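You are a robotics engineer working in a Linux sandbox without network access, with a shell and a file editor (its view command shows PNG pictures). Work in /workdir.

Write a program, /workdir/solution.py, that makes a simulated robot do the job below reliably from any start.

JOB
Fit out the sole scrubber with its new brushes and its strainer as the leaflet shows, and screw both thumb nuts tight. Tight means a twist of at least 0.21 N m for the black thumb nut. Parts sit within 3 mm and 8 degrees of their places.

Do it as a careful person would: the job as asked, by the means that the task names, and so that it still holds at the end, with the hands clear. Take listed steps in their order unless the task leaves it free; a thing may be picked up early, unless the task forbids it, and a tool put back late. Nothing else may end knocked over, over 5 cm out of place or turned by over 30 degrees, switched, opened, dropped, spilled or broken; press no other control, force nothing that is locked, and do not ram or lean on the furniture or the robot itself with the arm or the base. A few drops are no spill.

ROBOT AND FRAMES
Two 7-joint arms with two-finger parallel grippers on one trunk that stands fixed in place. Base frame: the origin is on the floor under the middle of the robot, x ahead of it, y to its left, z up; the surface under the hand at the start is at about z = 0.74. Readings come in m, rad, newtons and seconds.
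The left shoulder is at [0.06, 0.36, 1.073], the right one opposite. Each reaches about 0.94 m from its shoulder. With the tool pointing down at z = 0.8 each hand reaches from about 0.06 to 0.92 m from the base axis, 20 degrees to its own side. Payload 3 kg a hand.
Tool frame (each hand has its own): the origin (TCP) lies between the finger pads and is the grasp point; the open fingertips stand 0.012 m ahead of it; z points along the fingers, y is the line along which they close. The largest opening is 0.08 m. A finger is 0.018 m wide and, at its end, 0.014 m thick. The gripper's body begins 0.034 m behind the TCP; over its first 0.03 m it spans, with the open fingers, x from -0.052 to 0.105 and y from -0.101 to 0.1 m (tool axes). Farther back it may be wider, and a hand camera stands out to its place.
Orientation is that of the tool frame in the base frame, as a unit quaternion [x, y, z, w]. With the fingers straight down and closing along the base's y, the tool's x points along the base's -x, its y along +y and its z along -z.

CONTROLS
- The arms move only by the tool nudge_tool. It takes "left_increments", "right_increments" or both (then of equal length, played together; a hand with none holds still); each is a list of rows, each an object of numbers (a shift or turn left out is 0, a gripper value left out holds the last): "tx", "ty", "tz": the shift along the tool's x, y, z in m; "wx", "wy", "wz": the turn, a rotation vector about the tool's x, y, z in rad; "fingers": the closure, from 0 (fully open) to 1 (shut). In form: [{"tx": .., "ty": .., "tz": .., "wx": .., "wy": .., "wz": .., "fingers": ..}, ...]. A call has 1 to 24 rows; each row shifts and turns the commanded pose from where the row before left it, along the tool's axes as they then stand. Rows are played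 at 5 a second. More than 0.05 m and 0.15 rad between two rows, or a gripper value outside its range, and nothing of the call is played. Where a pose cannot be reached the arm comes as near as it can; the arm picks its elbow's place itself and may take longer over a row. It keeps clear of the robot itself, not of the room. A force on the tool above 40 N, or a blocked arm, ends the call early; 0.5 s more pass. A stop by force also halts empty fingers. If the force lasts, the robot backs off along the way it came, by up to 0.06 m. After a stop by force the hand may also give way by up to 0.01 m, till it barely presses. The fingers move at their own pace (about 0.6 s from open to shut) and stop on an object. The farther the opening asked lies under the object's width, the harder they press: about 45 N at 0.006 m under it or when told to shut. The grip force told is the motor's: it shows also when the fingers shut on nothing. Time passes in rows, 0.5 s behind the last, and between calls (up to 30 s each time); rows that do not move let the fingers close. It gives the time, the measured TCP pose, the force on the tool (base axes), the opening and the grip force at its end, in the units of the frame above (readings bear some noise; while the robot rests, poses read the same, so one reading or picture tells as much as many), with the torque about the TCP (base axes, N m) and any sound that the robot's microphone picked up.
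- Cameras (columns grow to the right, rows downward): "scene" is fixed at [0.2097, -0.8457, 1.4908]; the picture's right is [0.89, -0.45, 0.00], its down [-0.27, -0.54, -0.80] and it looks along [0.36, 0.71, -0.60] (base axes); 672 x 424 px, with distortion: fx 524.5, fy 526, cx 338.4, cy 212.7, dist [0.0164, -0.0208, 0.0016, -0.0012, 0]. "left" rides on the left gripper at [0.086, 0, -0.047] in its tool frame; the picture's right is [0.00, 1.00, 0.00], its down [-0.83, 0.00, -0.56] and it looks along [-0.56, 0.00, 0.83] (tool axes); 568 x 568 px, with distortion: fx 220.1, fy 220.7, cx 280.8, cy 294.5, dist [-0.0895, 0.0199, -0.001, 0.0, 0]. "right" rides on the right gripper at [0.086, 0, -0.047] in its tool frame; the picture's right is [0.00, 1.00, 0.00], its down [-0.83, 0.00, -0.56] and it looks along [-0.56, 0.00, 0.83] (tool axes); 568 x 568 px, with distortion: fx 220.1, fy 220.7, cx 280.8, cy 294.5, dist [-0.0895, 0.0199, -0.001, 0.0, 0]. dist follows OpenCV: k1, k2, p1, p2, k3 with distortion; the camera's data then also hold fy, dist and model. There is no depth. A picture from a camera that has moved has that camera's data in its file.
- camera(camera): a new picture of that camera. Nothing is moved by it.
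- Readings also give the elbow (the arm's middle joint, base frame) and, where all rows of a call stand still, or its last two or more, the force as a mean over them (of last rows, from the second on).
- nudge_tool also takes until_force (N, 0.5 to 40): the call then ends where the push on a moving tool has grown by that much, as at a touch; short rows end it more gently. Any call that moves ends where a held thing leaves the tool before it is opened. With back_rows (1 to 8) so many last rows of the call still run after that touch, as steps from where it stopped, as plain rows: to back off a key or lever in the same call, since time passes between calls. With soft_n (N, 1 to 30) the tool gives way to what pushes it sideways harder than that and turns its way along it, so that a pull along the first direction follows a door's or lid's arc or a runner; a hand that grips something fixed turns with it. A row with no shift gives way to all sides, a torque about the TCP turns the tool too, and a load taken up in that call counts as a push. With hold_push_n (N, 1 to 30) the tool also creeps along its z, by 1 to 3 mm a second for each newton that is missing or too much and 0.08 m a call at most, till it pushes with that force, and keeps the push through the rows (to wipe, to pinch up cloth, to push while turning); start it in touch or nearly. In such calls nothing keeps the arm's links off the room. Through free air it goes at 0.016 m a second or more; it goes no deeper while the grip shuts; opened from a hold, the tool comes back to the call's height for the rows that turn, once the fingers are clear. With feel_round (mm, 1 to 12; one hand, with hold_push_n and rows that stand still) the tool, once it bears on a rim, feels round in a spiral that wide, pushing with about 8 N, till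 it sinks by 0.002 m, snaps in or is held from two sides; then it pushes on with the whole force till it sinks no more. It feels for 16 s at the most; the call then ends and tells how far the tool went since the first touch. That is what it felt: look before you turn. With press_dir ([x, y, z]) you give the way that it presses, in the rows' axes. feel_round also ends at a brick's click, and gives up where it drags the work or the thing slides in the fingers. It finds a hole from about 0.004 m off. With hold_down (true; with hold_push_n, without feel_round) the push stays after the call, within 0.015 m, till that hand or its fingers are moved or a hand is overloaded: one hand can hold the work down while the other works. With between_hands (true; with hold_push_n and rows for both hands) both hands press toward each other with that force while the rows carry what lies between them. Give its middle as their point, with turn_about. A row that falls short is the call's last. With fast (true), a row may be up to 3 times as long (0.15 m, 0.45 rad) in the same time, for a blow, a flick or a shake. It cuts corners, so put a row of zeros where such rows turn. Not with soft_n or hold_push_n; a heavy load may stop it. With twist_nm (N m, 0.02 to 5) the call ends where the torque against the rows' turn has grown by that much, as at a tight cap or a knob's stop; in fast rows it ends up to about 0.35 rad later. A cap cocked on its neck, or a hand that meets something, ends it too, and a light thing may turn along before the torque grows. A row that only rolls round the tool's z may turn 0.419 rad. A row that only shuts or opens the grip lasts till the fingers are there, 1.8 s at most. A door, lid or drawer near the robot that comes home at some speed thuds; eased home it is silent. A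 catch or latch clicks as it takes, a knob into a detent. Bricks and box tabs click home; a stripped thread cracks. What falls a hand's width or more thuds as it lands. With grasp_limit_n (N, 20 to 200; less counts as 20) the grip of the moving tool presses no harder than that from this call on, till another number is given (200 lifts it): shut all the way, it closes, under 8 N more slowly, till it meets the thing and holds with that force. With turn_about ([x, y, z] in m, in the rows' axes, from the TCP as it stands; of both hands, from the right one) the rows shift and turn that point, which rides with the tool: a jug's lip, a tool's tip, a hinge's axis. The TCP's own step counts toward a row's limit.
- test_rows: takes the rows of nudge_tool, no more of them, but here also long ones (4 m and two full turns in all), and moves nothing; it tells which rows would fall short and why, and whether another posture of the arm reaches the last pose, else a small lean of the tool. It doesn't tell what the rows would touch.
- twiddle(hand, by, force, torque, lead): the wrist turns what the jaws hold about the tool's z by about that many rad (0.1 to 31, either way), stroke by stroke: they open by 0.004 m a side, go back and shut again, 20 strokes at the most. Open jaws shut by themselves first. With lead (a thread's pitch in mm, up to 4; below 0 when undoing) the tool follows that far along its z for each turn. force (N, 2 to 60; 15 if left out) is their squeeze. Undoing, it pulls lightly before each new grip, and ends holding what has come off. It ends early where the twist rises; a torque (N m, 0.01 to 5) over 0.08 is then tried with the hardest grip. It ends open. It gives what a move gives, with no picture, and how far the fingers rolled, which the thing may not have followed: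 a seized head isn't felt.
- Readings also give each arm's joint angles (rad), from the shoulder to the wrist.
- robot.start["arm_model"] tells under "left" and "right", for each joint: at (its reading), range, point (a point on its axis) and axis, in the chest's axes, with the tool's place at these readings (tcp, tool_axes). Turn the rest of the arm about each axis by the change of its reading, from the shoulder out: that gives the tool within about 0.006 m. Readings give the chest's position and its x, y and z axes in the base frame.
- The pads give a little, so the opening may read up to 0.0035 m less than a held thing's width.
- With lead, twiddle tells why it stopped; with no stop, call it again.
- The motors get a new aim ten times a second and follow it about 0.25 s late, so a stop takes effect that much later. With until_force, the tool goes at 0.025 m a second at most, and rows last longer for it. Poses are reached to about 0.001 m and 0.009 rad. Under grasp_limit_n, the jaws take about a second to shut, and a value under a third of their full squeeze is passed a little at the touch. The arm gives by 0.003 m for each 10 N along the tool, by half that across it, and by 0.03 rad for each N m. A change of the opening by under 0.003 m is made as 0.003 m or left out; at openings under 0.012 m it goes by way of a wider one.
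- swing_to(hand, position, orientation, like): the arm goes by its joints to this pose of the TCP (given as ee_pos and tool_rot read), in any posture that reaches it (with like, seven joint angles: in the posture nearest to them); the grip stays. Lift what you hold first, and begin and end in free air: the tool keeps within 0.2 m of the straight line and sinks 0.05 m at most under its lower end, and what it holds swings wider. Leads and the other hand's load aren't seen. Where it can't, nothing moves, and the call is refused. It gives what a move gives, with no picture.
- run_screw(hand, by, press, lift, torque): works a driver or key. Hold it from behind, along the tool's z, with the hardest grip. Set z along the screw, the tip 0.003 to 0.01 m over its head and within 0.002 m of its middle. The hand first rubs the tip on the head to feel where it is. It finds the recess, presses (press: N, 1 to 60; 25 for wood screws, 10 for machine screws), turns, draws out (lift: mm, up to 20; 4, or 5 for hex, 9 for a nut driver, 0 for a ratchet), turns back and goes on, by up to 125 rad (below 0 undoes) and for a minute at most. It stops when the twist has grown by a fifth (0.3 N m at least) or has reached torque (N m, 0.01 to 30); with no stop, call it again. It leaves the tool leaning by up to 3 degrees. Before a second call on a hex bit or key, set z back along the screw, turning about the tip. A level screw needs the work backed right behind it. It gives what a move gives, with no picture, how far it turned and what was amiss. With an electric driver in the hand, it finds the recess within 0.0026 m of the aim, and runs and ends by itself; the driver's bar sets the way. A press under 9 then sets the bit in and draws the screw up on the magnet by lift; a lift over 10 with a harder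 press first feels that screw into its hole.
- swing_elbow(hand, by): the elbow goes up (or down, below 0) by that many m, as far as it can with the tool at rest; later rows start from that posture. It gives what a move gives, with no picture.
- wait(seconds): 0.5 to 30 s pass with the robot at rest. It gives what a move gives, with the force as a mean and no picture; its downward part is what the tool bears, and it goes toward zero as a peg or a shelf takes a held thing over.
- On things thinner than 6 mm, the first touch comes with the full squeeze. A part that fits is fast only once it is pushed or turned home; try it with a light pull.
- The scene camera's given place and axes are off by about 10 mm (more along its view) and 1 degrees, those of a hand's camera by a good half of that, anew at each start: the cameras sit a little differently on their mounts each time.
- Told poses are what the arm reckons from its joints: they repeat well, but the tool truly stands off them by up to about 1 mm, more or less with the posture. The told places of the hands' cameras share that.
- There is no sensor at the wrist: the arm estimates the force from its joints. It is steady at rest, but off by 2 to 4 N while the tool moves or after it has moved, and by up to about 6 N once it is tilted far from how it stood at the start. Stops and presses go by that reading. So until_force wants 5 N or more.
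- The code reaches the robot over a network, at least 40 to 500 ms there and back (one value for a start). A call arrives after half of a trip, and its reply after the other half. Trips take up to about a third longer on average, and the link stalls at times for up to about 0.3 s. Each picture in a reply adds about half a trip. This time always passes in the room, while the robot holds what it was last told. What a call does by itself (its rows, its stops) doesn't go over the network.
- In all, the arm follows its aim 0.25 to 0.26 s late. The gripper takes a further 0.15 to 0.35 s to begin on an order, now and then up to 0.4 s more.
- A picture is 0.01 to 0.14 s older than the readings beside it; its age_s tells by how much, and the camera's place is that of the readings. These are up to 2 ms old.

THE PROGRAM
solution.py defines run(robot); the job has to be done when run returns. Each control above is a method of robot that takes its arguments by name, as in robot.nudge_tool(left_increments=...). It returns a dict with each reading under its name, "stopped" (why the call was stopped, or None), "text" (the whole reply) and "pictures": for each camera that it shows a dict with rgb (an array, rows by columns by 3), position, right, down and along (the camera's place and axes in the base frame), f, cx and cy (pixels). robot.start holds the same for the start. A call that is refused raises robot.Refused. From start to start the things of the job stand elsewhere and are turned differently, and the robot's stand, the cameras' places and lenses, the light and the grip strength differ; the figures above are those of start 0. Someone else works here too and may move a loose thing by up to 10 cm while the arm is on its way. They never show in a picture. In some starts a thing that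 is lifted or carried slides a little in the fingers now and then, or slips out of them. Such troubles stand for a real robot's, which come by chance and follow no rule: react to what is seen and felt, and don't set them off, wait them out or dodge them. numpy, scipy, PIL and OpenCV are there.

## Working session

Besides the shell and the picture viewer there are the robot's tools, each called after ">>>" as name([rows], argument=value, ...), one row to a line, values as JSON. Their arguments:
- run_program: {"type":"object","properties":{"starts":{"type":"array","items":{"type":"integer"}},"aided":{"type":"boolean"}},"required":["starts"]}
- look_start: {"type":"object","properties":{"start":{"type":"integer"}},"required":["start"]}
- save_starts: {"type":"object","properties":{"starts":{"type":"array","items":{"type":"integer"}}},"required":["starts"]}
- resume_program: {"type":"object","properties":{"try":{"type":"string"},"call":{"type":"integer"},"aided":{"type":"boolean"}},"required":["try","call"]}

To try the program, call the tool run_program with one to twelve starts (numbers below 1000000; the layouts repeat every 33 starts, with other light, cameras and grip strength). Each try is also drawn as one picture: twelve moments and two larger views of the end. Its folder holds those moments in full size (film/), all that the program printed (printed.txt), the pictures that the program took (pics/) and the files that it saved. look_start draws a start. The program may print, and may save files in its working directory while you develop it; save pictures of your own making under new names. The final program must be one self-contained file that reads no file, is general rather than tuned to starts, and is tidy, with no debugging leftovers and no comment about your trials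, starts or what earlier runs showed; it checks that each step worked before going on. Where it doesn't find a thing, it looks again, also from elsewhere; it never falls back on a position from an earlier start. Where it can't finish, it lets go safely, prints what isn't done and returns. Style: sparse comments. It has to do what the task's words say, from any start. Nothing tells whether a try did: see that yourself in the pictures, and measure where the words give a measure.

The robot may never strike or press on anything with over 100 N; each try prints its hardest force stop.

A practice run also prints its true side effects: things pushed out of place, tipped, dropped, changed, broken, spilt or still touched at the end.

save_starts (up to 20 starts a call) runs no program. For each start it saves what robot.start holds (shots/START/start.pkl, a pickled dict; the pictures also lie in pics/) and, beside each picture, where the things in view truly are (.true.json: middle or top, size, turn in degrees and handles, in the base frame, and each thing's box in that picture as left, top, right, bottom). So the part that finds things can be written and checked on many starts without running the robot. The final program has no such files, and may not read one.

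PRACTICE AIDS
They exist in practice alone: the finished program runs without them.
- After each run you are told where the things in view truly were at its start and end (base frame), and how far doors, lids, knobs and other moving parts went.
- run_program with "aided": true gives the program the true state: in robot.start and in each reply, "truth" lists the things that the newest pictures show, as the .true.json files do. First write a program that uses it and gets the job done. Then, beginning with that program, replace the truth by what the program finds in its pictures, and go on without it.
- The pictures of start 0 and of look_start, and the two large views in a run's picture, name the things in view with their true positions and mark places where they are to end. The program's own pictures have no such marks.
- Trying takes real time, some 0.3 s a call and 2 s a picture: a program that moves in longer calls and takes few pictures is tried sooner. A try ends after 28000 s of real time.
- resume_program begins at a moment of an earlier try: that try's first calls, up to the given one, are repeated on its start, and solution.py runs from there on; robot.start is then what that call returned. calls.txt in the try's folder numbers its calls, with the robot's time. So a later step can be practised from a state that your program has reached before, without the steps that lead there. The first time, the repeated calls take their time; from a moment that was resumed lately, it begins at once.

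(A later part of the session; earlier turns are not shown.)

View /workdir/v/a.png

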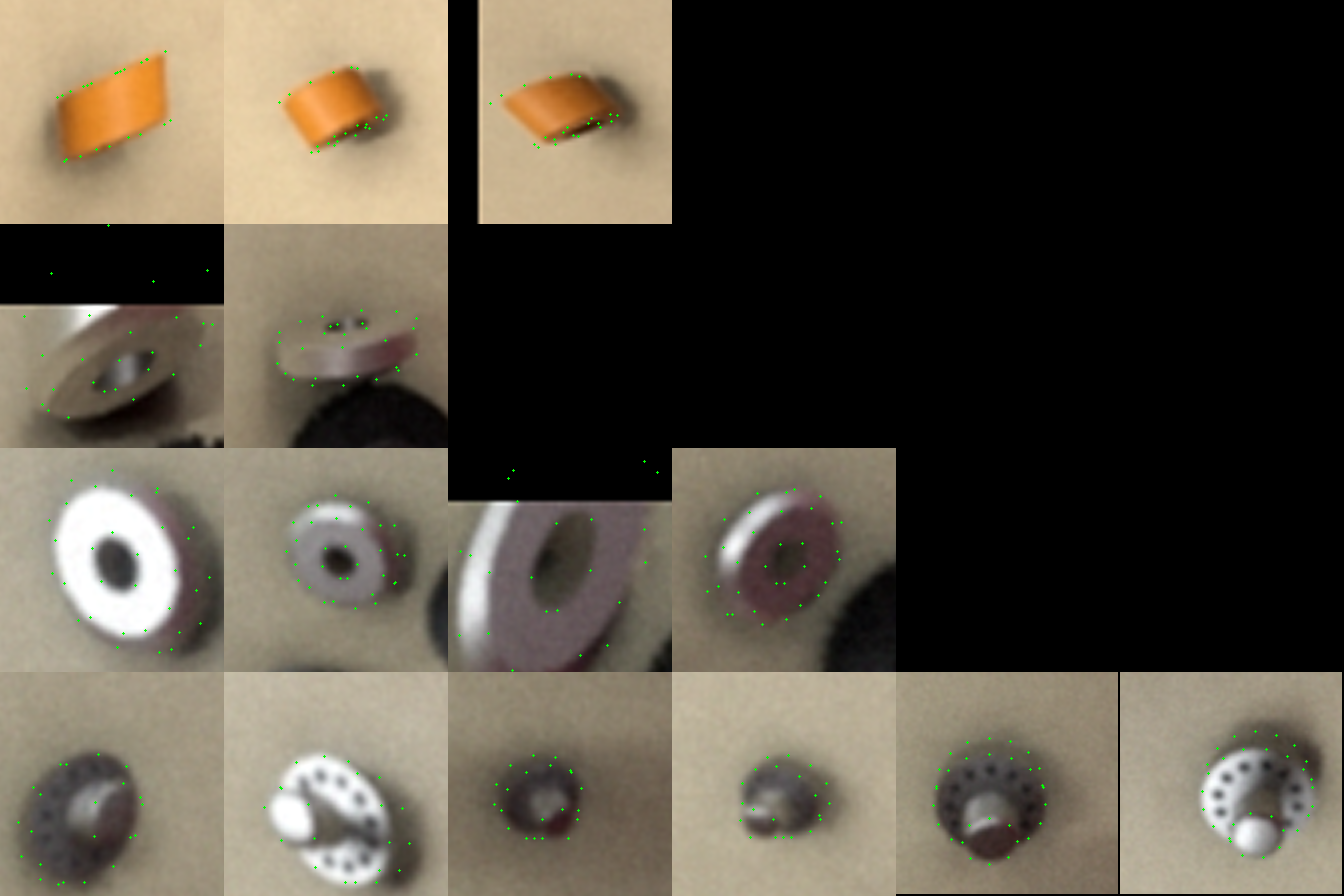

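```bash
cd /workdir && ls && wc -l src/* && cat src/a_base.py
```

```text
a1.py
a2.py
a3.py
a4.py
a5.py
a6.py
build.py
cal0.py
cal1.npy
dev.py
ed.py
ev.py
ev2.py
geo.py
lay.pkl
lay.py
leaf.py
lib0.py
m1.npy
m2.py
mkexp.py
mont.py
pics
q.py
rect.py
runs
shots
sim.py
solution.py
src
src_v2
st.py
start0
t1.py
t10.py
t11.py
t12.py
t13.py
t14.py
t15.py
t2.py
t3.py
t4.py
t5.py
t6.py
t7.py
t8.py
t9.py
v
  385 src/a_base.py
  305 src/b_parts.py
  140 src/c_plan.py
   33 src/collect.py
  451 src/d_job.py
   40 src/dbg.py
   22 src/exp1.py
 1376 total
"""Fit out the sole scrubber as its leaflet shows and screw both thumb nuts tight.

Both hand cameras are first calibrated on the scrubber's body. Each part is then found, taken,
looked at in the fingers, put in its place and checked there before the next one is begun.
"""
from collections import namedtuple
from functools import cached_property
from itertools import combinations, compress, permutations, product

import cv2
import numpy as np
from scipy.ndimage import gaussian_filter1d, map_coordinates
from scipy.optimize import least_squares, linear_sum_assignment
from scipy.spatial.transform import Rotation

MM = 0.001
UP = np.array([0.0, 0.0, 1.0])
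UPRIGHT = np.eye(3)
DOWN = np.diag([-1.0, 1.0, -1.0])
CAMERA_AT = np.array([0.0855, 0.0, -0.0475])
CAMERA_AXES = np.array([[0.0, -0.8269, -0.5624], [1.0, 0.0, 0.0], [0.0, -0.5624, 0.8269]])
TABLE_Z = 0.74

# The scrubber, from the middle of its deck; x points from the drain to the back.
BODY_HALF = np.array([0.0817, 0.1243])
BODY_HEIGHT = 0.05
FOOT = 0.02
DRAIN = (-0.058, 0.0)
SLOTS = ((0.02, 0.025), (0.02, -0.025))
SPINDLES = ((0.02, 0.082), (0.02, -0.082))
SPINDLE_HEIGHT = 0.128
SHAFT_HEIGHT = 0.114
POCKET_DEPTH = 0.0105

TRAVEL_HEIGHT = 0.24
LOOK_HEIGHT = 0.1
OPEN = 0.08
FELL_SHORT = "the arm fell short"


class Mishap(Exception):
    """A try at a step that went wrong; the step can be tried again."""


class Trouble(Exception):
    """A step that cannot be finished."""


def turn(axis, angle):
    return Rotation.from_rotvec(np.multiply.outer(angle, np.eye(3)[axis])).as_matrix()


def tool_axes(pose):
    """A pose is (x, y, z, yaw, tilt, roll); a positive tilt raises the camera's side."""
    pose = np.asarray(pose, float)
    return turn(2, pose[..., 3]) @ turn(1, pose[..., 4]) @ turn(0, pose[..., 5]) @ DOWN


def unit(v):
    return v / np.maximum(np.linalg.norm(v, axis=-1, keepdims=True), 1e-12)


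def wrap(angle, period=2 * np.pi):
    return (angle + period / 2) % period - period / 2


def at_height(pose, z):
    return np.r_[pose[:2], z, pose[3:]]


def raised(pose, by):
    return pose + [0, 0, by, 0, 0, 0]


def closure(opening):
    return float(np.clip(1 - opening / OPEN, 0, 1))


class Frame:
    """An origin and a turn about the vertical; the lie tells how a fallen thing is tipped."""

    def __init__(self, x, y, z, yaw, lie=UPRIGHT):
        self.origin, self.yaw, self.lie = np.array([x, y, z], float), yaw, lie
        self.axes = turn(2, yaw) @ lie

    def moved(self, shift, swing=0.0):
        return Frame(*(self.origin + shift), self.yaw + swing, self.lie)

    def to_world(self, points):
        return np.asarray(points, float) @ self.axes.T + self.origin

    def to_local(self, points):
        return (np.asarray(points, float) - self.origin) @ self.axes


class View:
    """A hand camera's picture with its pose, corrected by the mount's calibration."""

    def __init__(self, picture, mount, hand_open=True):
        self.rgb, self.hand_open = picture["rgb"].astype(np.float32), hand_open
        self.focal = np.array([picture["f"], picture.get("fy", picture["f"])])
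        self.centre = np.array([picture["cx"], picture["cy"]])
        self.dist = np.array(picture.get("dist", np.zeros(5)), float)
        u, _, vt = np.linalg.svd(np.array([picture[k] for k in ("right", "down", "along")]).T)
        self.told_axes, self.told_at = u @ vt, np.array(picture["position"], float)
        self.tool = self.told_axes @ CAMERA_AXES.T
        self.tcp = self.told_at - self.tool @ CAMERA_AT
        self.set_mount(mount)

    def set_mount(self, mount):
        self.at = self.told_at + self.told_axes @ mount[:3]
        self.axes = self.told_axes @ Rotation.from_rotvec(mount[3:6]).as_matrix()

    @cached_property
    def edges(self):
        return edge_field(np.log(self.rgb + 30), 0.02)

    @cached_property
    def red_edges(self):
        r, g, b = np.moveaxis(cv2.GaussianBlur(self.rgb, (0, 0), 0.6), -1, 0)
        return edge_field(np.clip((r - g) / (r + g + 20), 0, 0.4), 0.025)

    def project(self, points):
        c = (np.asarray(points, float) - self.at) @ self.axes
        depth = np.maximum(c[..., 2], 1e-4)
        x, y = np.clip(c[..., 0] / depth, -3, 3), np.clip(c[..., 1] / depth, -3, 3)
        k1, k2, p1, p2, k3 = self.dist
        r = x * x + y * y
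        gain = 1 + r * (k1 + r * (k2 + r * k3))
        return np.stack([x * gain + 2 * p1 * x * y + p2 * (r + 2 * x * x),
                         y * gain + 2 * p2 * x * y + p1 * (r + 2 * y * y)], -1) * self.focal + self.centre

    def on_plane(self, pixels, z):
        flat = ((np.asarray(pixels, float) - self.centre) / self.focal).reshape(-1, 1, 2)
        flat = cv2.undistortPointsIter(flat, np.eye(3), self.dist, None, None, (3, 30, 1e-8))[:, 0]
        rays = np.c_[flat, np.ones(len(flat))] @ self.axes.T
        return self.at + rays * ((z - self.at[2]) / np.minimum(rays[:, 2], -1e-3))[:, None]

    def inside(self, pixels, border=3):
        size = np.array(self.rgb.shape[1::-1])
        return ((pixels > border) & (pixels < size - 1 - border)).all(-1)

    def clear_of_hand(self, points):
        """Whether the line of sight to the points passes in front of the fingers or between them."""
        rays = (np.asarray(points, float) - self.at) @ self.tool
        eye = (self.at - self.tcp) @ self.tool
        crossing = eye + rays * (0.012 - eye[0]) / np.minimum(rays[..., :1], -1e-6)
        between = self.hand_open & (np.abs(crossing[..., 1]) < 0.028) & (crossing[..., 2] > -0.022)
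        return between | (crossing[..., 2] > 0.015)

    def sees(self, points):
        return self.inside(self.project(points)) & self.clear_of_hand(points)


def edge_field(image, floor):
    """Per pixel: the edge's doubled direction (cosine, sine) and its strength, all up to 1."""
    gy, gx = np.gradient(np.atleast_3d(cv2.GaussianBlur(image, (0, 0), 0.7)), axis=(0, 1))
    field = np.dstack([(gx * gx - gy * gy).mean(2), (2 * gx * gy).mean(2), (gx * gx + gy * gy).mean(2)])
    return field / (cv2.dilate(field[..., 2], np.ones((3, 3))) + floor ** 2)[..., None]


def sample(image, pixels):
    flat = np.asarray(pixels, np.float32).reshape(-1, 2)
    rows = len(flat) // 1024 + 1
    grid = np.zeros((rows * 1024, 2), np.float32)
    grid[:len(flat)] = flat
    values = cv2.remap(image, grid.reshape(rows, 1024, 2), None, cv2.INTER_LINEAR,
                       borderMode=cv2.BORDER_REPLICATE)
    return values.reshape(rows * 1024, -1)[:len(flat)].reshape(np.shape(pixels)[:-1] + image.shape[2:])


class Arm:
    """One arm with its camera; keeps track of the commanded pose."""

    def __init__(self, robot, name):
        self.robot, self.name = robot, name
        self.side = 1 if name == "left" else -1
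        self.reply = robot.start
        self.mount = np.zeros(6)
        self.shoulder = np.array(robot.start["chest position"]) + robot.start["arm_model"][name]["point"][0]
        self.pose = self.measured()
        self.home, self.home_joints = self.pose, self.read("joint angles")
        self.body = None

    def read(self, what):
        return np.array(self.reply[f"{self.name}_{what}"], float)

    @property
    def table(self):
        return self.body.origin[2] - BODY_HEIGHT

    @property
    def gap(self):
        return float(self.read("finger_gap"))

    @property
    def holding(self):
        return self.gap > 0.006 and self.read("grasp_force") > 6

    def measured(self):
        axes = Rotation.from_quat(self.read("tool_rot")).as_matrix() @ DOWN
        yaw, tilt, roll = Rotation.from_matrix(axes).as_euler("ZYX")
        position = self.read("ee_pos")
        expected = self.bearing(position) + self.side * self.read("joint angles")[6]
        return np.r_[position, expected + wrap(yaw - expected), tilt, roll]

    def bearing(self, position):
        offset = np.asarray(position)[..., :2] - self.shoulder[:2]
        return np.arctan2(offset[..., 1], offset[..., 0])

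    @staticmethod
    def rows(poses):
        axes = tool_axes(poses)
        shifts = np.einsum("nij,ni->nj", axes[:-1], np.diff(poses[:, :3], axis=0))
        turns = Rotation.from_matrix(axes[:-1].transpose(0, 2, 1) @ axes[1:]).as_rotvec()
        return [dict(zip(("tx", "ty", "tz", "wx", "wy", "wz"), map(float, row))) for row in np.c_[shifts, turns]]

    def move(self, *waypoints, step=0.04, opening=None, **options):
        """Go through the waypoints; returns why the arm stopped early, or None."""
        poses = [self.pose]
        for goal in map(np.asarray, waypoints):
            way = goal - poses[-1]
            count = int(np.ceil(max(np.linalg.norm(way[:3]) / step, np.linalg.norm(way[3:]) / 0.125) - 1e-3))
            poses += list(np.linspace(poses[-1], goal, count + 1)[1:])
        if len(poses) == 1:
            poses.append(self.pose)
        if step > 0.015:
            poses.insert(1, 0.7 * poses[0] + 0.3 * poses[1])
            poses.insert(-1, 0.3 * poses[-2] + 0.7 * poses[-1])
        poses = np.array(poses)
        rows = self.rows(poses)
        if opening is not None:
            rows[0]["fingers"] = closure(opening)
        for first in range(0, len(rows), 24):
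            self.reply = self.robot.nudge_tool(**{f"{self.name}_increments": rows[first:first + 24]}, **options)
            self.pose = poses[min(first + 24, len(rows))]
            error = self.measured() - self.pose
            if self.reply["stopped"] or np.linalg.norm(error[:3]) > 0.004 or np.linalg.norm(error[3:]) > 0.03:
                self.pose = self.measured()
                return self.reply["stopped"] or FELL_SHORT
            if "until_force" not in options:
                self.pose = self.pose + 0.25 * error
        return None

    def settle(self, pose):
        """Go to a pose nearby and take out what the joints' friction leaves over."""
        for _ in range(5):
            stopped = self.move(pose, step=0.01)
            error = self.measured() - pose
            if stopped or np.linalg.norm(error * [1, 1, 0, 0.04, 0, 0]) < 0.00055:
                break
            self.pose = pose + 0.7 * error

    def swing_home(self):
        """Take up the first posture again; the elbow wanders over many moves."""
        orientation = Rotation.from_matrix(tool_axes(self.home)).as_quat()
        try:
            self.reply = self.robot.swing_to(hand=self.name, position=self.home[:3].tolist(),
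                                             orientation=orientation.tolist(), like=self.home_joints.tolist())
        except self.robot.Refused:
#D            log('  swing refused')
            return
        self.pose = self.measured()

    def fingers(self, opening):
        self.reply = self.robot.nudge_tool(**{f"{self.name}_increments": [{"fingers": closure(opening)}]})

    def rest(self):
        self.reply = self.robot.wait(seconds=0.5)

    def look(self):
        self.rest()
        return View(self.robot.camera(camera=self.name)["pictures"][self.name], self.mount, self.gap > OPEN - 0.004)


# ---------------------------------------------------------------- the scrubber's body

def green_mask(view):
    r, g, b = np.moveaxis(cv2.GaussianBlur(view.rgb, (0, 0), 1.0), -1, 0)
    return (g > 1.2 * r + 4) & (g > 0.95 * b)


def long_axis(points):
    x, y = np.linalg.eigh(np.cov(points.T))[1][:, 1]
    return np.arctan2(y, x)


def rough_body(views):
    """The middle of the largest green patch that has the deck's size, or None."""
    found = []
    for view in views:
        count, labels, stats, _ = cv2.connectedComponentsWithStats(green_mask(view).astype(np.uint8))
        for label in 1 + np.argsort(-stats[1:, 4])[:3]:
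            pixels = np.argwhere(labels == label)[::3, ::-1]
            points = view.on_plane(pixels, TABLE_Z + 0.8 * BODY_HEIGHT)[:, :2]
            box = cv2.minAreaRect(points.astype(np.float32))
            misfit = np.abs(np.sort(box[1]) - 2 * BODY_HALF - 0.015).sum()
            if misfit < 0.09:
                found.append((misfit, *box[0], wrap(long_axis(cv2.boxPoints(box)) - np.pi / 2, np.pi)))
    if not found:
        return None
    _, x, y, yaw = min(found)
    return Frame(x, y, TABLE_Z + BODY_HEIGHT, yaw)


def deck_outline(view, body):
    """Points on those edges of the deck that stand against the table, with their outward normals."""
    eye = body.to_local(view.at)
    points, normals = [], []
    for axis in (0, 1):
        for sign in (-1, 1):
            if sign * eye[axis] < BODY_HALF[axis] - 0.008:
                edge = np.zeros((32, 3))
                edge[:, axis] = sign * BODY_HALF[axis]
                edge[:, 1 - axis] = np.linspace(-0.9, 0.9, 32) * BODY_HALF[1 - axis]
                points.append(edge)
                normals.append(np.tile(sign * np.eye(3)[axis], (32, 1)))
    return np.concatenate(points), np.concatenate(normals)


def find_edges(view, channel, points, normals, reach, least):
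    """Where the channel falls most steeply along each level normal: (found, pixels, image normals)."""
    pixels = view.project(points)
    along = unit(view.project(points + MM * np.cross(UP, normals)) - pixels)
    across = along[:, ::-1] * [1, -1]
    across *= np.sign(((view.project(points + MM * normals) - pixels) * across).sum(1))[:, None]
    steps = np.arange(-reach, reach + 0.01, 0.25)
    line = pixels[:, None] + across[:, None] * steps[:, None]
    profile = np.mean([map_coordinates(channel, (line + k * along[:, None]).T[::-1], order=1, mode="nearest").T
                       for k in (-1.5, -0.5, 0.5, 1.5)], 0)
    fall = -4 * gaussian_filter1d(profile, 4, axis=1, order=1, mode="nearest")
    k, n = fall[:, 1:-1].argmax(1) + 1, np.arange(len(points))
    before, peak, after = fall[n, k - 1], fall[n, k], fall[n, k + 1]
    offset = steps[k] + 0.125 * np.clip((before - after) / np.minimum(before - 2 * peak + after, -1e-9), -1, 1)
    found = (peak > least) & (np.abs(steps[k]) < reach - 0.5) & view.sees(points)
    return found, pixels + across * offset[:, None], across


def deck_edges(view, body, reach):
    points, normals = deck_outline(view, body)
    r, g, b = np.moveaxis(view.rgb, -1, 0)
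    green = g - r - np.maximum(b - g, 0)
    found, pixels, across = find_edges(view, green, body.to_world(points), normals @ body.axes.T, reach, 4.0)
    return points[found], pixels[found], across[found]


def calibrate(views, body, deck_z=None):
    """Fit the camera's mount and the body's place to the deck's outline in all views."""
    x = np.r_[np.zeros(6), body.origin, body.yaw, 0.0]
    height, leeway = (body.origin[2], 0.01) if deck_z is None else (deck_z, 0.0001)

    def residuals(x, edges):
        frame, out = Frame(*x[6:10]), []
        for view, (points, pixels, across) in zip(views, edges):
            view.set_mount(x[:6])
            out.append(((view.project(frame.to_world(points)) - pixels) * across).sum(1) + x[10])
        return np.concatenate(out)

    def priors(x):
        return np.r_[x[:3] / 0.05, x[3:6] / 0.1, np.full(9, (x[8] - height) / leeway / 10), x[10]]

    for reach in (32, 20, 10, 5, 4):
        for view in views:
            view.set_mount(x[:6])
        edges = [deck_edges(view, Frame(*x[6:10]), reach) for view in views]
        x = least_squares(lambda x: np.r_[residuals(x, edges), priors(x)], x, loss="soft_l1", f_scale=0.3,
                          x_scale="jac", max_nfev=40).x
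    misses = np.abs(residuals(x, edges))
    good = (misses < 0.8).sum() > 50 * len(views) and np.median(misses) < 0.4
    return x[:6], Frame(*x[6:10]), good


def refit_body(view, body):
    """The body's place as this one view shows it, which takes out the arm's error in this posture."""
    x = np.zeros(3)

    def moved(x):
        return body.moved([x[0], x[1], 0], x[2])

    for reach in (6, 3):
        points, pixels, across = deck_edges(view, moved(x), reach)
        x = least_squares(lambda x: np.r_[((view.project(moved(x).to_world(points)) - pixels) * across).sum(1),
                                          x / [0.002, 0.002, 0.01]],
                          x, loss="cauchy", f_scale=0.4, x_scale=[0.001, 0.001, 0.01]).x
    return moved(x)
```

```bash
cd /workdir && cat src/b_parts.py
```

```text
# ---------------------------------------------------------------- shapes

class Solid:
    """An upright prism whose ground plan is a rectangle grown by a radius."""

    def __init__(self, radius, bottom, top, half=(0.0, 0.0), frame=Frame(0, 0, 0, 0)):
        self.radius, self.bottom, self.top, self.half, self.frame = radius, bottom, top, np.array(half), frame
        self.highest = frame.origin[2] + top

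    def at(self, frame):
        return Solid(self.radius, self.bottom, self.top, self.half, frame)

    def distance(self, points):
        p = self.frame.to_local(points)
        dx, dy = np.abs(p[..., 0]) - self.half[0], np.abs(p[..., 1]) - self.half[1]
        return corner(corner(dx, dy) - self.radius, np.maximum(p[..., 2] - self.top, self.bottom - p[..., 2]))

    def rim(self, z):
        """Points round the prism at that height, with their tangents."""
        if not self.half.any():
            angle = np.linspace(0, 2 * np.pi, 16 if self.radius < 0.01 else 32, endpoint=False)
            normals = np.c_[np.cos(angle), np.sin(angle), 0 * angle]
            return self.radius * normals + z * UP, np.cross(UP, normals)
        points, tangents = [], []
        for axis, sign in product((0, 1), (-1, 1)):
            middle, along = sign * np.eye(3)[axis] * (self.half[axis] + self.radius), np.eye(3)[1 - axis]
            for share in np.linspace(-0.9, 0.9, 12):
                points.append(middle + along * share * self.half[1 - axis] + z * UP)
                tangents.append(along)
        return np.array(points), np.array(tangents)


class Leaflet:
    """The board behind the scrubber; it leans back from the middle of its lower edge."""
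    HALF_WIDTH, LENGTH, LEAN = 0.21, 0.3, 0.47

    def __init__(self, frame):
        self.frame, self.highest = frame, frame.origin[2] + self.LENGTH

    def distance(self, points):
        x, y, z = np.moveaxis(self.frame.to_local(points), -1, 0)
        steepest = self.LEAN - 0.05
        front = z * np.sin(steepest) - x * np.cos(steepest)
        return corner(corner(front, z - self.LENGTH * np.cos(steepest)), np.abs(y) - self.HALF_WIDTH) - 0.002


def corner(a, b):
    """The distance from the meet of two square-standing half spaces, given the distance from each."""
    return np.hypot(np.maximum(a, 0), np.maximum(b, 0)) + np.minimum(np.maximum(a, b), 0)


def foot(body):
    return Solid(0, -BODY_HEIGHT, 0.008 - BODY_HEIGHT, BODY_HALF + [0, FOOT], body)


def hidden(points, eye, solids, depth=0.2, steps=40):
    rays = points[..., None, :] + unit(eye - points)[..., None, :] * np.linspace(0, depth, steps + 1)[1:, None]
    return np.min([solid.distance(rays) for solid in solids] + [np.ones(rays.shape[:-1])], 0).min(-1) < -0.0003


class Kind:
    """A sort of part, measured in mm from the middle of its underside.

    Sections are (radius, bottom, top), the widest first. The tint is its colour over the table's.
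    The leans are the angles in degrees at which it can come to rest after a fall.
    """

    def __init__(self, name, sections, grip_height, width, tint, leans, bore=6.5, half=(0, 0), shiny=False):
        self.name, self.grip_height, self.width = name, grip_height * MM, width * MM
        self.tint, self.shiny, self.round = np.array(tint), shiny, not any(half)
        self.falls = [turn(int(self.round), np.radians(lean)) for lean in leans]
        self.reversible = 180 not in leans
        self.solids = [Solid(*np.multiply(section, MM), np.multiply(half, MM)) for section in sections]
        self.height = max(solid.top for solid in self.solids)
        widest = self.solids[0]
        self.radius = widest.radius + np.hypot(*widest.half)
        self.hull = Solid(widest.radius, 0, self.height, widest.half)
        self.waist = (widest.bottom + widest.top) / 2 if self.round else self.height / 2
        rims = [widest.rim(widest.bottom), widest.rim(widest.top)]
        rims += [solid.rim(solid.top if solid.top > widest.top else solid.bottom) for solid in self.solids[1:]]
        ends = (0,) if name == "thumb nut" else (0, self.height)
        rims += [Solid(bore * MM, 0, 0).rim(z) for z in ends if bore]
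        self.points, self.tangents = (np.concatenate(column) for column in zip(*rims))
        self.face = widest.rim(widest.top)[0] * [0.75, 0.75, 1]

    def flanks(self, eye):
        """Points on the lines where a round part's wall turns away from the eye."""
        side = unit(np.cross(UP, eye))
        return np.array([sign * solid.radius * side + z * UP for solid in self.solids for sign in (-1, 1)
                         for z in np.arange(solid.bottom + MM, solid.top, 0.002)])


RING = [(28, 0, 19), (13, 19, 20)]
STRAINER = Kind("strainer", [(15, 0, 10), (6.7, 10, 28)], 24, 13, (0.58, 0.55, 0.62), (90, 115, 180),
                bore=0, shiny=True)
STRIP = Kind("red strip brush", [(2.7, 1.2, 13.3), (0, 13.3, 33)], 31, 29.2, (0.5, 0.18, 0.17), (-97, 97, 180),
             bore=0, half=(47, 12))
DISC = Kind("splash disc", [(28, 0, 3), (12.5, 3, 14)], 16.5, 24.6, (0.67, 0.72, 0.85), (180,))
BLACK_RING = Kind("black ring", RING, 14, 56, (0.16, 0.15, 0.18), (90,))
BLUE_RING = Kind("blue ring", RING, 14, 56, (0.2, 0.36, 0.8), (90,))
WHITE_RING = Kind("white ring", RING, 14, 56, (0.86, 0.89, 0.99), (90,))
SPACER = Kind("spacer", [(12, 0, 14)], 14, 23, (1.1, 0.77, 0.36), (90,))
FLANGE = Kind("clamp flange", [(20, 0, 8.5), (16, 8.5, 12)], 13.5, 38.2, (0.85, 0.72, 0.85), (90, 180), shiny=True)
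NUT = Kind("thumb nut", [(16, 4.5, 19.2), (9.5, 0, 4.5)], 17, 30.7, (0.3, 0.3, 0.34), (90, 180), bore=4.5)
STACK = (DISC, BLACK_RING, SPACER, BLUE_RING, SPACER, WHITE_RING, FLANGE, NUT)


class Part:
    def __init__(self, kind, frame):
        self.kind, self.frame = kind, frame
        self.hull = kind.hull.at(frame)
        self.middle = frame.to_world(kind.height / 2 * UP)
        self.upright = frame.lie is UPRIGHT
        self.on_side = abs(frame.lie[2, 2]) < 0.7
        self.any_yaw = kind.round and not self.on_side
        self.width = kind.width if self.upright else np.ptp(kind.points @ frame.lie[1])
        self.lowest = frame.origin[2] + (0.0 if self.upright else (kind.points @ frame.lie[2]).min())


def resting(kind, spot, yaw=0.0, lie=UPRIGHT):
    """The part as it rests with its middle over the spot."""
    x, y, _ = spot - turn(2, yaw) @ lie @ UP * kind.height / 2
    lowest = 0.0 if lie is UPRIGHT else (kind.points @ lie[2]).min()
    return Part(kind, Frame(x, y, spot[2] - lowest, yaw, lie))


# ---------------------------------------------------------------- finding things

LEAST_SCORE = 0.2


def grid(reach, step):
    steps = np.arange(-reach, reach + step / 2, step)
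    return np.array([(x, y, 0) for x, y in product(steps, steps)])


def edge_votes(view, field, points, tangents, shifts):
    """How well the picture's edges run along the given ones, for each shift and point."""
    along = unit(view.project(points + MM * tangents) - view.project(points))
    wanted = np.c_[along[:, 1] ** 2 - along[:, 0] ** 2, -2 * along[:, 0] * along[:, 1]]
    return (sample(field, view.project(points + shifts[:, None]))[..., :2] * wanted).sum(-1)


def mean_vote(part, view, points, tangents, shifts, screens):
    """A strip's bristles are all edges, so only its red silhouette counts."""
    kind, frame, eye = part.kind, part.frame, part.frame.to_local(view.at)
    shown = ~hidden(points, eye, kind.solids, 0.03, 12)
    if kind is STRIP:
        shown &= ~hidden(points, eye, kind.solids, -0.03, 12)
    points, tangents = frame.to_world(points[shown]), tangents[shown] @ frame.axes.T
    shown = view.sees(points) & ~hidden(points, view.at, screens)
    if 2 * shown.sum() <= len(shown):
        return None
    field = view.red_edges if kind is STRIP else view.edges
    return edge_votes(view, field, points[shown], tangents[shown], shifts).mean(-1)


def edge_match(part, view, shifts, screens):
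    """The score for each shift, or None. Seen edge-on, rims match any straight line, so the flanks must too."""
    kind = part.kind
    rims = mean_vote(part, view, kind.points, kind.tangents, shifts, screens)
    if rims is None or not (kind.round and part.on_side):
        return rims
    points = kind.flanks(part.frame.to_local(view.at))
    flanks = mean_vote(part, view, points, np.broadcast_to(UP, points.shape), shifts, screens)
    return None if flanks is None else np.minimum(0.7 * rims + 0.3 * flanks, 0.3 * rims + 0.7 * flanks)


def search(part, views, screens, reach, step, swing=0.0):
    """The best match of the part's edges near where it is thought to be: (score, part)."""
    best, shifts = (0.0, part), grid(reach, step)
    turns = 0 if part.any_yaw else int(np.ceil(swing * part.kind.radius / step / 1.5))
    for angle in np.linspace(-swing, swing, 2 * turns + 1) * (turns > 0):
        arm = part.middle - part.frame.origin
        turned = Part(part.kind, part.frame.moved(arm - turn(2, angle) @ arm, angle))
        scores = [s for s in (edge_match(turned, view, shifts, screens) for view in views) if s is not None]
        if scores and np.mean(scores, 0).max() > best[0]:
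            scores = np.mean(scores, 0)
            best = scores.max(), Part(part.kind, turned.frame.moved(shifts[scores.argmax()]))
    return best


def colour_match(part, views):
    kind = part.kind
    face = part.frame.to_world(kind.face)
    around = part.middle + Solid(kind.radius + 0.014, 0, 0).rim(-kind.height / 2)[0]
    tints = [np.median(sample(v.rgb, v.project(face)), 0) / (np.median(sample(v.rgb, v.project(around)), 0) + 1)
             for v in views]
    off = np.log((np.median(tints, 0) + 0.1) / (kind.tint + 0.1))
    bright, hue = (0.9, 0.45) if kind.shiny else (0.5, 0.3)
    return np.exp(-0.5 * (off.mean() / bright) ** 2 - 0.5 * ((off - off.mean()) ** 2).sum() / hue ** 2)


def locate(part, views, screens, reach, swing=0.15):
    """Fit the part to the views, from coarse to fine: (score, part)."""
    lever = part.kind.radius
    for level in ((reach, 0.002, swing), (0.003, 0.0007, 0.0025 / lever), (0.0008, 0.0002, 0.0006 / lever)):
        score, part = search(part, views, screens, *level)
        if score < 0.1:
            return 0.0, part
    return score * colour_match(part, views), part


def locate_fallen(kind, spot, yaw, views, screens, reach):
    """Fit the part in each of the ways it can lie after a fall, and return the best fit."""
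    swing = np.pi if kind.round else 0.15
    fits = [locate(resting(kind, spot, yaw, lie), views, screens, reach, swing) for lie in (UPRIGHT, *kind.falls)]
#D    DEBUG['fits'] = fits
    return max(fits, key=lambda fit: fit[0])


def nearest_views(views, point, screens, count=4):
    usable = [v for v in views if v.sees(point) and not hidden(point, v.at, screens)]
    return sorted(usable, key=lambda v: np.linalg.norm(v.at - point) ** 2 / (v.at - point)[2])[:count]


def find_leaflet(views, body):
    side, up = np.eye(3)[1], turn(1, Leaflet.LEAN) @ UP
    share, half = np.linspace(0.05, 0.95, 12)[:, None], Leaflet.HALF_WIDTH * side
    points = np.r_[share * half, -share * half, half + 0.2 * share * up, 0.2 * share * up - half]
    tangents = np.repeat([side, up], 24, 0)
    outside = points + 0.02 * np.repeat([-np.eye(3)[0], -np.eye(3)[0], side, -side], 12, 0)
    frame = Frame(*body.to_world([0.27, 0, -BODY_HEIGHT]), body.yaw)
    for blur, reach, step, swing in ((4, 0.16, 0.01, 0.16), (1.5, 0.012, 0.003, 0.04)):
        fields = [cv2.GaussianBlur(view.edges, (0, 0), blur) for view in views]
        shifts, found = grid(reach, step), []
        for yaw in frame.yaw + np.linspace(-swing, swing, 9):
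            turned, votes = Frame(*frame.origin, yaw), []
            for view, field in zip(views, fields):
                shown = view.sees(turned.to_world(points))
                on, off = (edge_votes(view, field, turned.to_world(p[shown]), tangents[shown] @ turned.axes.T, shifts)
                           for p in (points, outside))
                votes.append(on - np.abs(off))
            scores = np.concatenate(votes, 1).mean(1)
            found.append((scores.max(), *(frame.origin + shifts[scores.argmax()]), yaw))
        score, frame = max(found)[0], Frame(*max(found)[1:])
    return Leaflet(frame) if score > 0.15 else None


def plan_view(views, z, deck):
    """The table from above, merged from all views: (points, edge strength, colour)."""
    x, y = np.meshgrid(np.arange(0.28, 1.02, 0.003), np.arange(-0.675, 0.675, 0.003), indexing="ij")
    points = np.stack([x, y, np.full_like(x, z)], -1)
    total, weights = 0, 1e-9
    for view in views:
        rays, pixels = view.at - points, view.project(points)
        weight = view.sees(points) * (rays[..., 2] / (rays * rays).sum(-1)) ** 3
        if z < deck.frame.origin[2]:
            weight *= deck.distance(points + rays * ((deck.frame.origin[2] - z) / rays[..., 2:])) > 0.003
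        strength = cv2.GaussianBlur(sample(view.edges[..., 2], pixels), (0, 0), 2.0)
        total = total + weight[..., None] * np.log(np.dstack([strength + 0.02, sample(view.rgb, pixels) + 10]))
        weights = weights + weight
    merged = np.exp(total / weights[..., None]) * (weights > 1e-3)[..., None]
    return points, merged[..., 0].astype(np.float32), merged[..., 1:]


def likely_spots(views, kinds, deck, leaflet):
    """Where something of each kind's size lies on the table: (kind, spot, yaw)."""
    table = deck.frame.origin[2] - BODY_HEIGHT
    points, strength, colour = plan_view(views, table + 0.012, deck)
    free = (deck.distance(points) > 0.008) & (leaflet.distance(points) > 0.008)
    points[..., 2] = table
    free &= foot(deck.frame).distance(points) > 0.008
    strength = (strength - cv2.morphologyEx(strength, cv2.MORPH_OPEN, np.ones((33, 33)))) * free
    for kind in dict.fromkeys(kind for kind in kinds if kind.round):
        blobs = cv2.GaussianBlur(strength, (0, 0), 0.5 * kind.radius / 0.003)
        peaks = free & (blobs == cv2.dilate(blobs, np.ones((7, 7)))) & (blobs > 0.06)
        yield from ((kind, spot, 0.0) for spot in points[peaks])
    if STRIP in kinds:
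        red = free & (colour[..., 0] > 1.8 * colour[..., 1]) & (colour[..., 2] < 1.3 * colour[..., 1])
        count, labels = cv2.connectedComponents(red.astype(np.uint8))
        for blob in (points[labels == label] for label in range(1, count)):
            if 150 < len(blob) < 1200:
                yield STRIP, blob.mean(0), long_axis(blob[:, :2])


def find_parts(views, kinds, upset, deck, leaflet):
    """Find one loose part for each of the kinds that is seen; the upset kinds may lie any way up."""
    spots = [(kind, spot, yaw, nearest_views(views, spot + 0.012 * UP, [deck]))
             for kind, spot, yaw in likely_spots(views, kinds, deck, leaflet)]
    found = [locate(resting(kind, spot, yaw), near, [deck], 0.022) for kind, spot, yaw, near in spots]
    found = [(score, part) for score, part in found if foot(deck.frame).distance(part.frame.origin) > 0.005]
    others = [part for part in share_out(found, kinds) if part.kind not in upset]
    for kind, spot, yaw, near in spots:
        if kind in upset and all(part.hull.distance(spot) > 0.005 for part in others):
            found.append(locate_fallen(kind, spot, yaw, near, [deck], 0.016))
    return share_out(found, kinds)


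def share_out(found, kinds):
    """Give each kind its own spot so that the scores add up to the most."""
    spots = []
    for score, part in sorted(found, key=lambda item: -item[0]):
        for spot in spots:
            if next(iter(spot.values()))[1].hull.distance(part.middle) < 0.008:
                spot.setdefault(part.kind, (score, part))
                break
        else:
            spots.append({part.kind: (score, part)})
    scores = np.array([[spot.get(kind, [0])[0] for spot in spots] for kind in kinds]).reshape(len(kinds), len(spots))
    pairs = zip(*linear_sum_assignment(scores, maximize=True))
#D    DEBUG['spots'] = spots; DEBUG['found'] = found
    return [spots[j][kinds[i]][1] for i, j in pairs if scores[i, j] > LEAST_SCORE]
```

```bash
cd /workdir && cat src/c_plan.py
```

```text
# ---------------------------------------------------------------- choosing grasps

FOREARM, UPPER_ARM, STRETCH, FOLDED = 0.393, 0.327, 0.717, 0.215
WRIST_BACK, WRIST_ASIDE = 0.207, 0.088
TWIST_RANGE = (-3.3, 1.75)
YAWS = np.radians(np.arange(-230, 231, 10))
TILTS = np.radians(np.arange(-35, 56, 2.5))
SETTING_TILTS = np.radians(np.arange(-75, 76, 2.5))
# Round the wrist: back along the forearm, inward along the wrist's axis, radius.
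WRIST_BALLS = np.array([(0, 0, 0.052), (0, 0.04, 0.05), (0, 0.08, 0.05), (-0.04, 0, 0.05), (0.05, 0.08, 0.045),
                        (0.1, 0.07, 0.045), (0.15, 0.05, 0.05), (0.2, 0.02, 0.06)])


def hand_balls(opening):
    """Balls (x, y, z, radius) that fill the fingers, the gripper and its camera, in the tool frame."""
    balls = [(x, side * (opening / 2 + y), z, 0.004) for x, side in product((-0.005, 0.005), (-1, 1))
             for y, z in ((0.004, 0.008), (0.01, 0.008), (0.011, 0.0), (0.013, -0.008), (0.018, -0.018))]
    for y, z in product(np.linspace(-0.093, 0.093, 17), (-0.045, -0.066, -0.09)):
        bulge = 0.009 + 0.2 * (1 - abs(y) / 0.1) * (-0.034 - z)
        balls += [(bulge, y, z, 0.012), (-bulge, y, z, 0.012)]
    balls += [(0.091, y, -0.064, 0.016) for y in (-0.015, 0.015)]
    balls += [(0.07, 0, -0.08, 0.02), (0.045, 0, -0.095, 0.02)]
    balls += [(-0.043, y, -0.051, 0.011) for y in (-0.01, 0.01)]
    balls += [(-0.045, y, -0.13, 0.03) for y in (-0.045, 0, 0.045)]
    balls += [(0, 0, z, 0.048) for z in (-0.14, -0.18, -0.22)]
    return np.array(balls)


def wrist(arm, poses):
    """The wrist's middle, the way back along the forearm and the wrist's axis, with the elbow up."""
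    fingers = tool_axes(poses)[..., 2]
    top = poses[..., :3] - WRIST_BACK * fingers
    back, aside = unit(arm.shoulder - top), turn(2, arm.bearing(poses))[..., 1]
    for _ in range(2):
        axis = np.cross(fingers, back)
        axis = -unit(axis + aside * np.maximum(0.1 - (axis * aside).sum(-1, keepdims=True), 0))
        middle = top + WRIST_ASIDE * np.cross(fingers, axis)
        span, line = np.linalg.norm(arm.shoulder - middle, axis=-1, keepdims=True), unit(arm.shoulder - middle)
        bend = np.arccos(np.clip((FOREARM ** 2 + span ** 2 - UPPER_ARM ** 2) / (2 * FOREARM * span), -1, 1)) + 0.2
        back = np.cos(bend) * line + np.sin(bend) * unit(UP - line * line[..., 2:])
    return middle, back, arm.side * axis


def stretch(arm, poses):
    return np.linalg.norm(wrist(arm, poses)[0] - arm.shoulder, axis=-1)


def within_reach(arm, pose):
    pose = np.array(pose, float)
    for _ in range(3):
        pose[:2] += max(stretch(arm, pose) - STRETCH + 0.005, 0) * unit(arm.shoulder[:2] - pose[:2])
    return pose


def clearances(arm, poses, opening, obstacles, target=None):
    """For each pose, how far the hand, wrist and forearm stay from each obstacle, the target and the table.

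    The fingers may come as near to the last two as they like.
    """
    hand = hand_balls(opening)
    middle, back, inward = (v[:, None] for v in wrist(arm, poses))
    centres = np.concatenate([poses[:, None, :3] + hand[:, :3] @ tool_axes(poses).transpose(0, 2, 1),
                              middle + WRIST_BALLS[:, :1] * back + WRIST_BALLS[:, 1:2] * inward], 1)
    radii = np.r_[hand[:, 3], WRIST_BALLS[:, 2]]
    room = np.ones((len(poses), len(obstacles) + 2))
    for k, obstacle in enumerate(obstacles):
        near = obstacle.distance(poses[:, :3]) < (0.25 if obstacle.highest < arm.table + 0.06 else 0.5)
        room[near, k] = (obstacle.distance(centres[near]) - radii).min(1)
    centres, radii = centres[:, radii > 0.01], radii[radii > 0.01]
    if target is not None:
        room[:, -2] = (target.distance(centres) - radii).min(1)
    room[:, -1] = (centres[..., 2] - radii - arm.table).min(1)
    return room


def excess(value, scale):
    return (np.maximum(value, 0) / scale) ** 2


def pose_costs(arm, poses, opening, obstacles, target=None):
    """What speaks against each pose; infinite where it is out of reach or touches something."""
    flat = poses.reshape(-1, 6)
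    twist = arm.side * (flat[:, 3] - arm.bearing(flat))
    span = np.maximum(stretch(arm, flat), stretch(arm, raised(flat, LOOK_HEIGHT)))
    middle, back, _ = wrist(arm, flat)
    bend = (np.cross(tool_axes(flat)[:, 2], back) * turn(2, arm.bearing(flat))[..., 1]).sum(1)
    fit = ((span < STRETCH) & (np.linalg.norm((middle - arm.shoulder)[:, :2], axis=1) > FOLDED) & (bend > -0.2)
           & (twist > TWIST_RANGE[0]) & (twist < TWIST_RANGE[1]))
    room = np.zeros((len(flat), len(obstacles) + 2))
    room[fit] = clearances(arm, flat[fit], opening, obstacles, target)
    costs = (3 * excess(0.016 - room, 0.01).sum(1) + excess(0.005 - room, 0.001).sum(1) + excess(span - 0.68, 0.025)
             + excess(0.1 - bend, 0.15) + 0.1 * twist ** 2 + flat[:, 3:] ** 2 @ [0.3, 8, 60])
#D    DEBUG['room'] = room
    return np.where(room.min(1) > 0.0015, costs, np.inf).reshape(poses.shape[:-1])


def exact_grasps(kind):
    """Rows of (offset along the part, tilt, roll) that hold a part well enough to fit it."""
    offsets = [0.0] if kind.round else np.linspace(-0.036, 0.036, 13)
    return np.array(list(product(offsets, [0.0] if kind is NUT else TILTS[::2], [0.0])))


def rough_grasps(part):
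    """Rows as above that will do for moving a part on the table."""
    reach = 0.036 if part.kind is STRIP else 0.007 if part.on_side else part.kind.radius / 4
    offsets = np.linspace(-reach, reach, 3 if part.kind.round else 7)
    return np.array(list(product(offsets, TILTS, [0.0] if part.any_yaw else np.linspace(-0.28, 0.28, 5))))


def grip_poses(part, grasps):
    """For each grasp, the tool's poses at every yaw that the part allows."""
    kind, frame = part.kind, part.frame
    yaws = YAWS if part.any_yaw else wrap(frame.yaw, np.pi) + np.pi * np.arange(-1, 2)
    offset, tilt, roll, yaw = np.broadcast_arrays(*grasps.T[..., None], yaws)
    x, y, z = frame.to_world(kind.grip_height * UP) if part.upright else frame.to_world(kind.waist * UP) + 0.004 * UP
    z = np.maximum(z, part.lowest + 0.0135 + (part.width / 2 + 0.02) * np.abs(np.sin(roll)))
    tips = 0.012 * (np.cos(tilt) - 1) + 0.009 * np.abs(np.sin(tilt))
    return np.stack([x + offset * np.cos(yaw), y + offset * np.sin(yaw), z + tips, yaw, tilt, roll], -1)


def setting_down(part, pick):
    """The tilt that best sets the part upright once it is taken so, without letting it fall far.

    Returns (cost, the tool's pose at no yaw with the part's middle over a spot at the origin).
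    """
    kind, grip = part.kind, tool_axes(pick * [0, 0, 0, 1, 1, 0])
    tilts = SETTING_TILTS if kind.round and not part.upright else pick[4:5]
    attitudes = turn(1, tilts) @ DOWN
    heights = attitudes[:, 2]
    upness = heights @ (part.frame.axes[:, 2] @ grip)
    lean = np.arccos(np.clip(np.abs(upness) if kind.reversible else upness, -1, 1))
    standing = -(heights @ ((part.frame.to_world(kind.points) - pick[:3]) @ grip).T).min(1)
    hand = hand_balls(OPEN)
    lowest = np.maximum(standing, (hand[:, 3] + 0.002 - heights @ hand[:, :3].T).max(1))
    costs = (lean / 0.15) ** 2 * kind.round + (lowest - standing) / 0.0015
    k = costs.argmin()
    x, y, _ = attitudes[k] @ ((pick[:3] - part.middle) @ grip)
    return costs[k], np.array([x, y, lowest[k], 0, tilts[k], 0])
```

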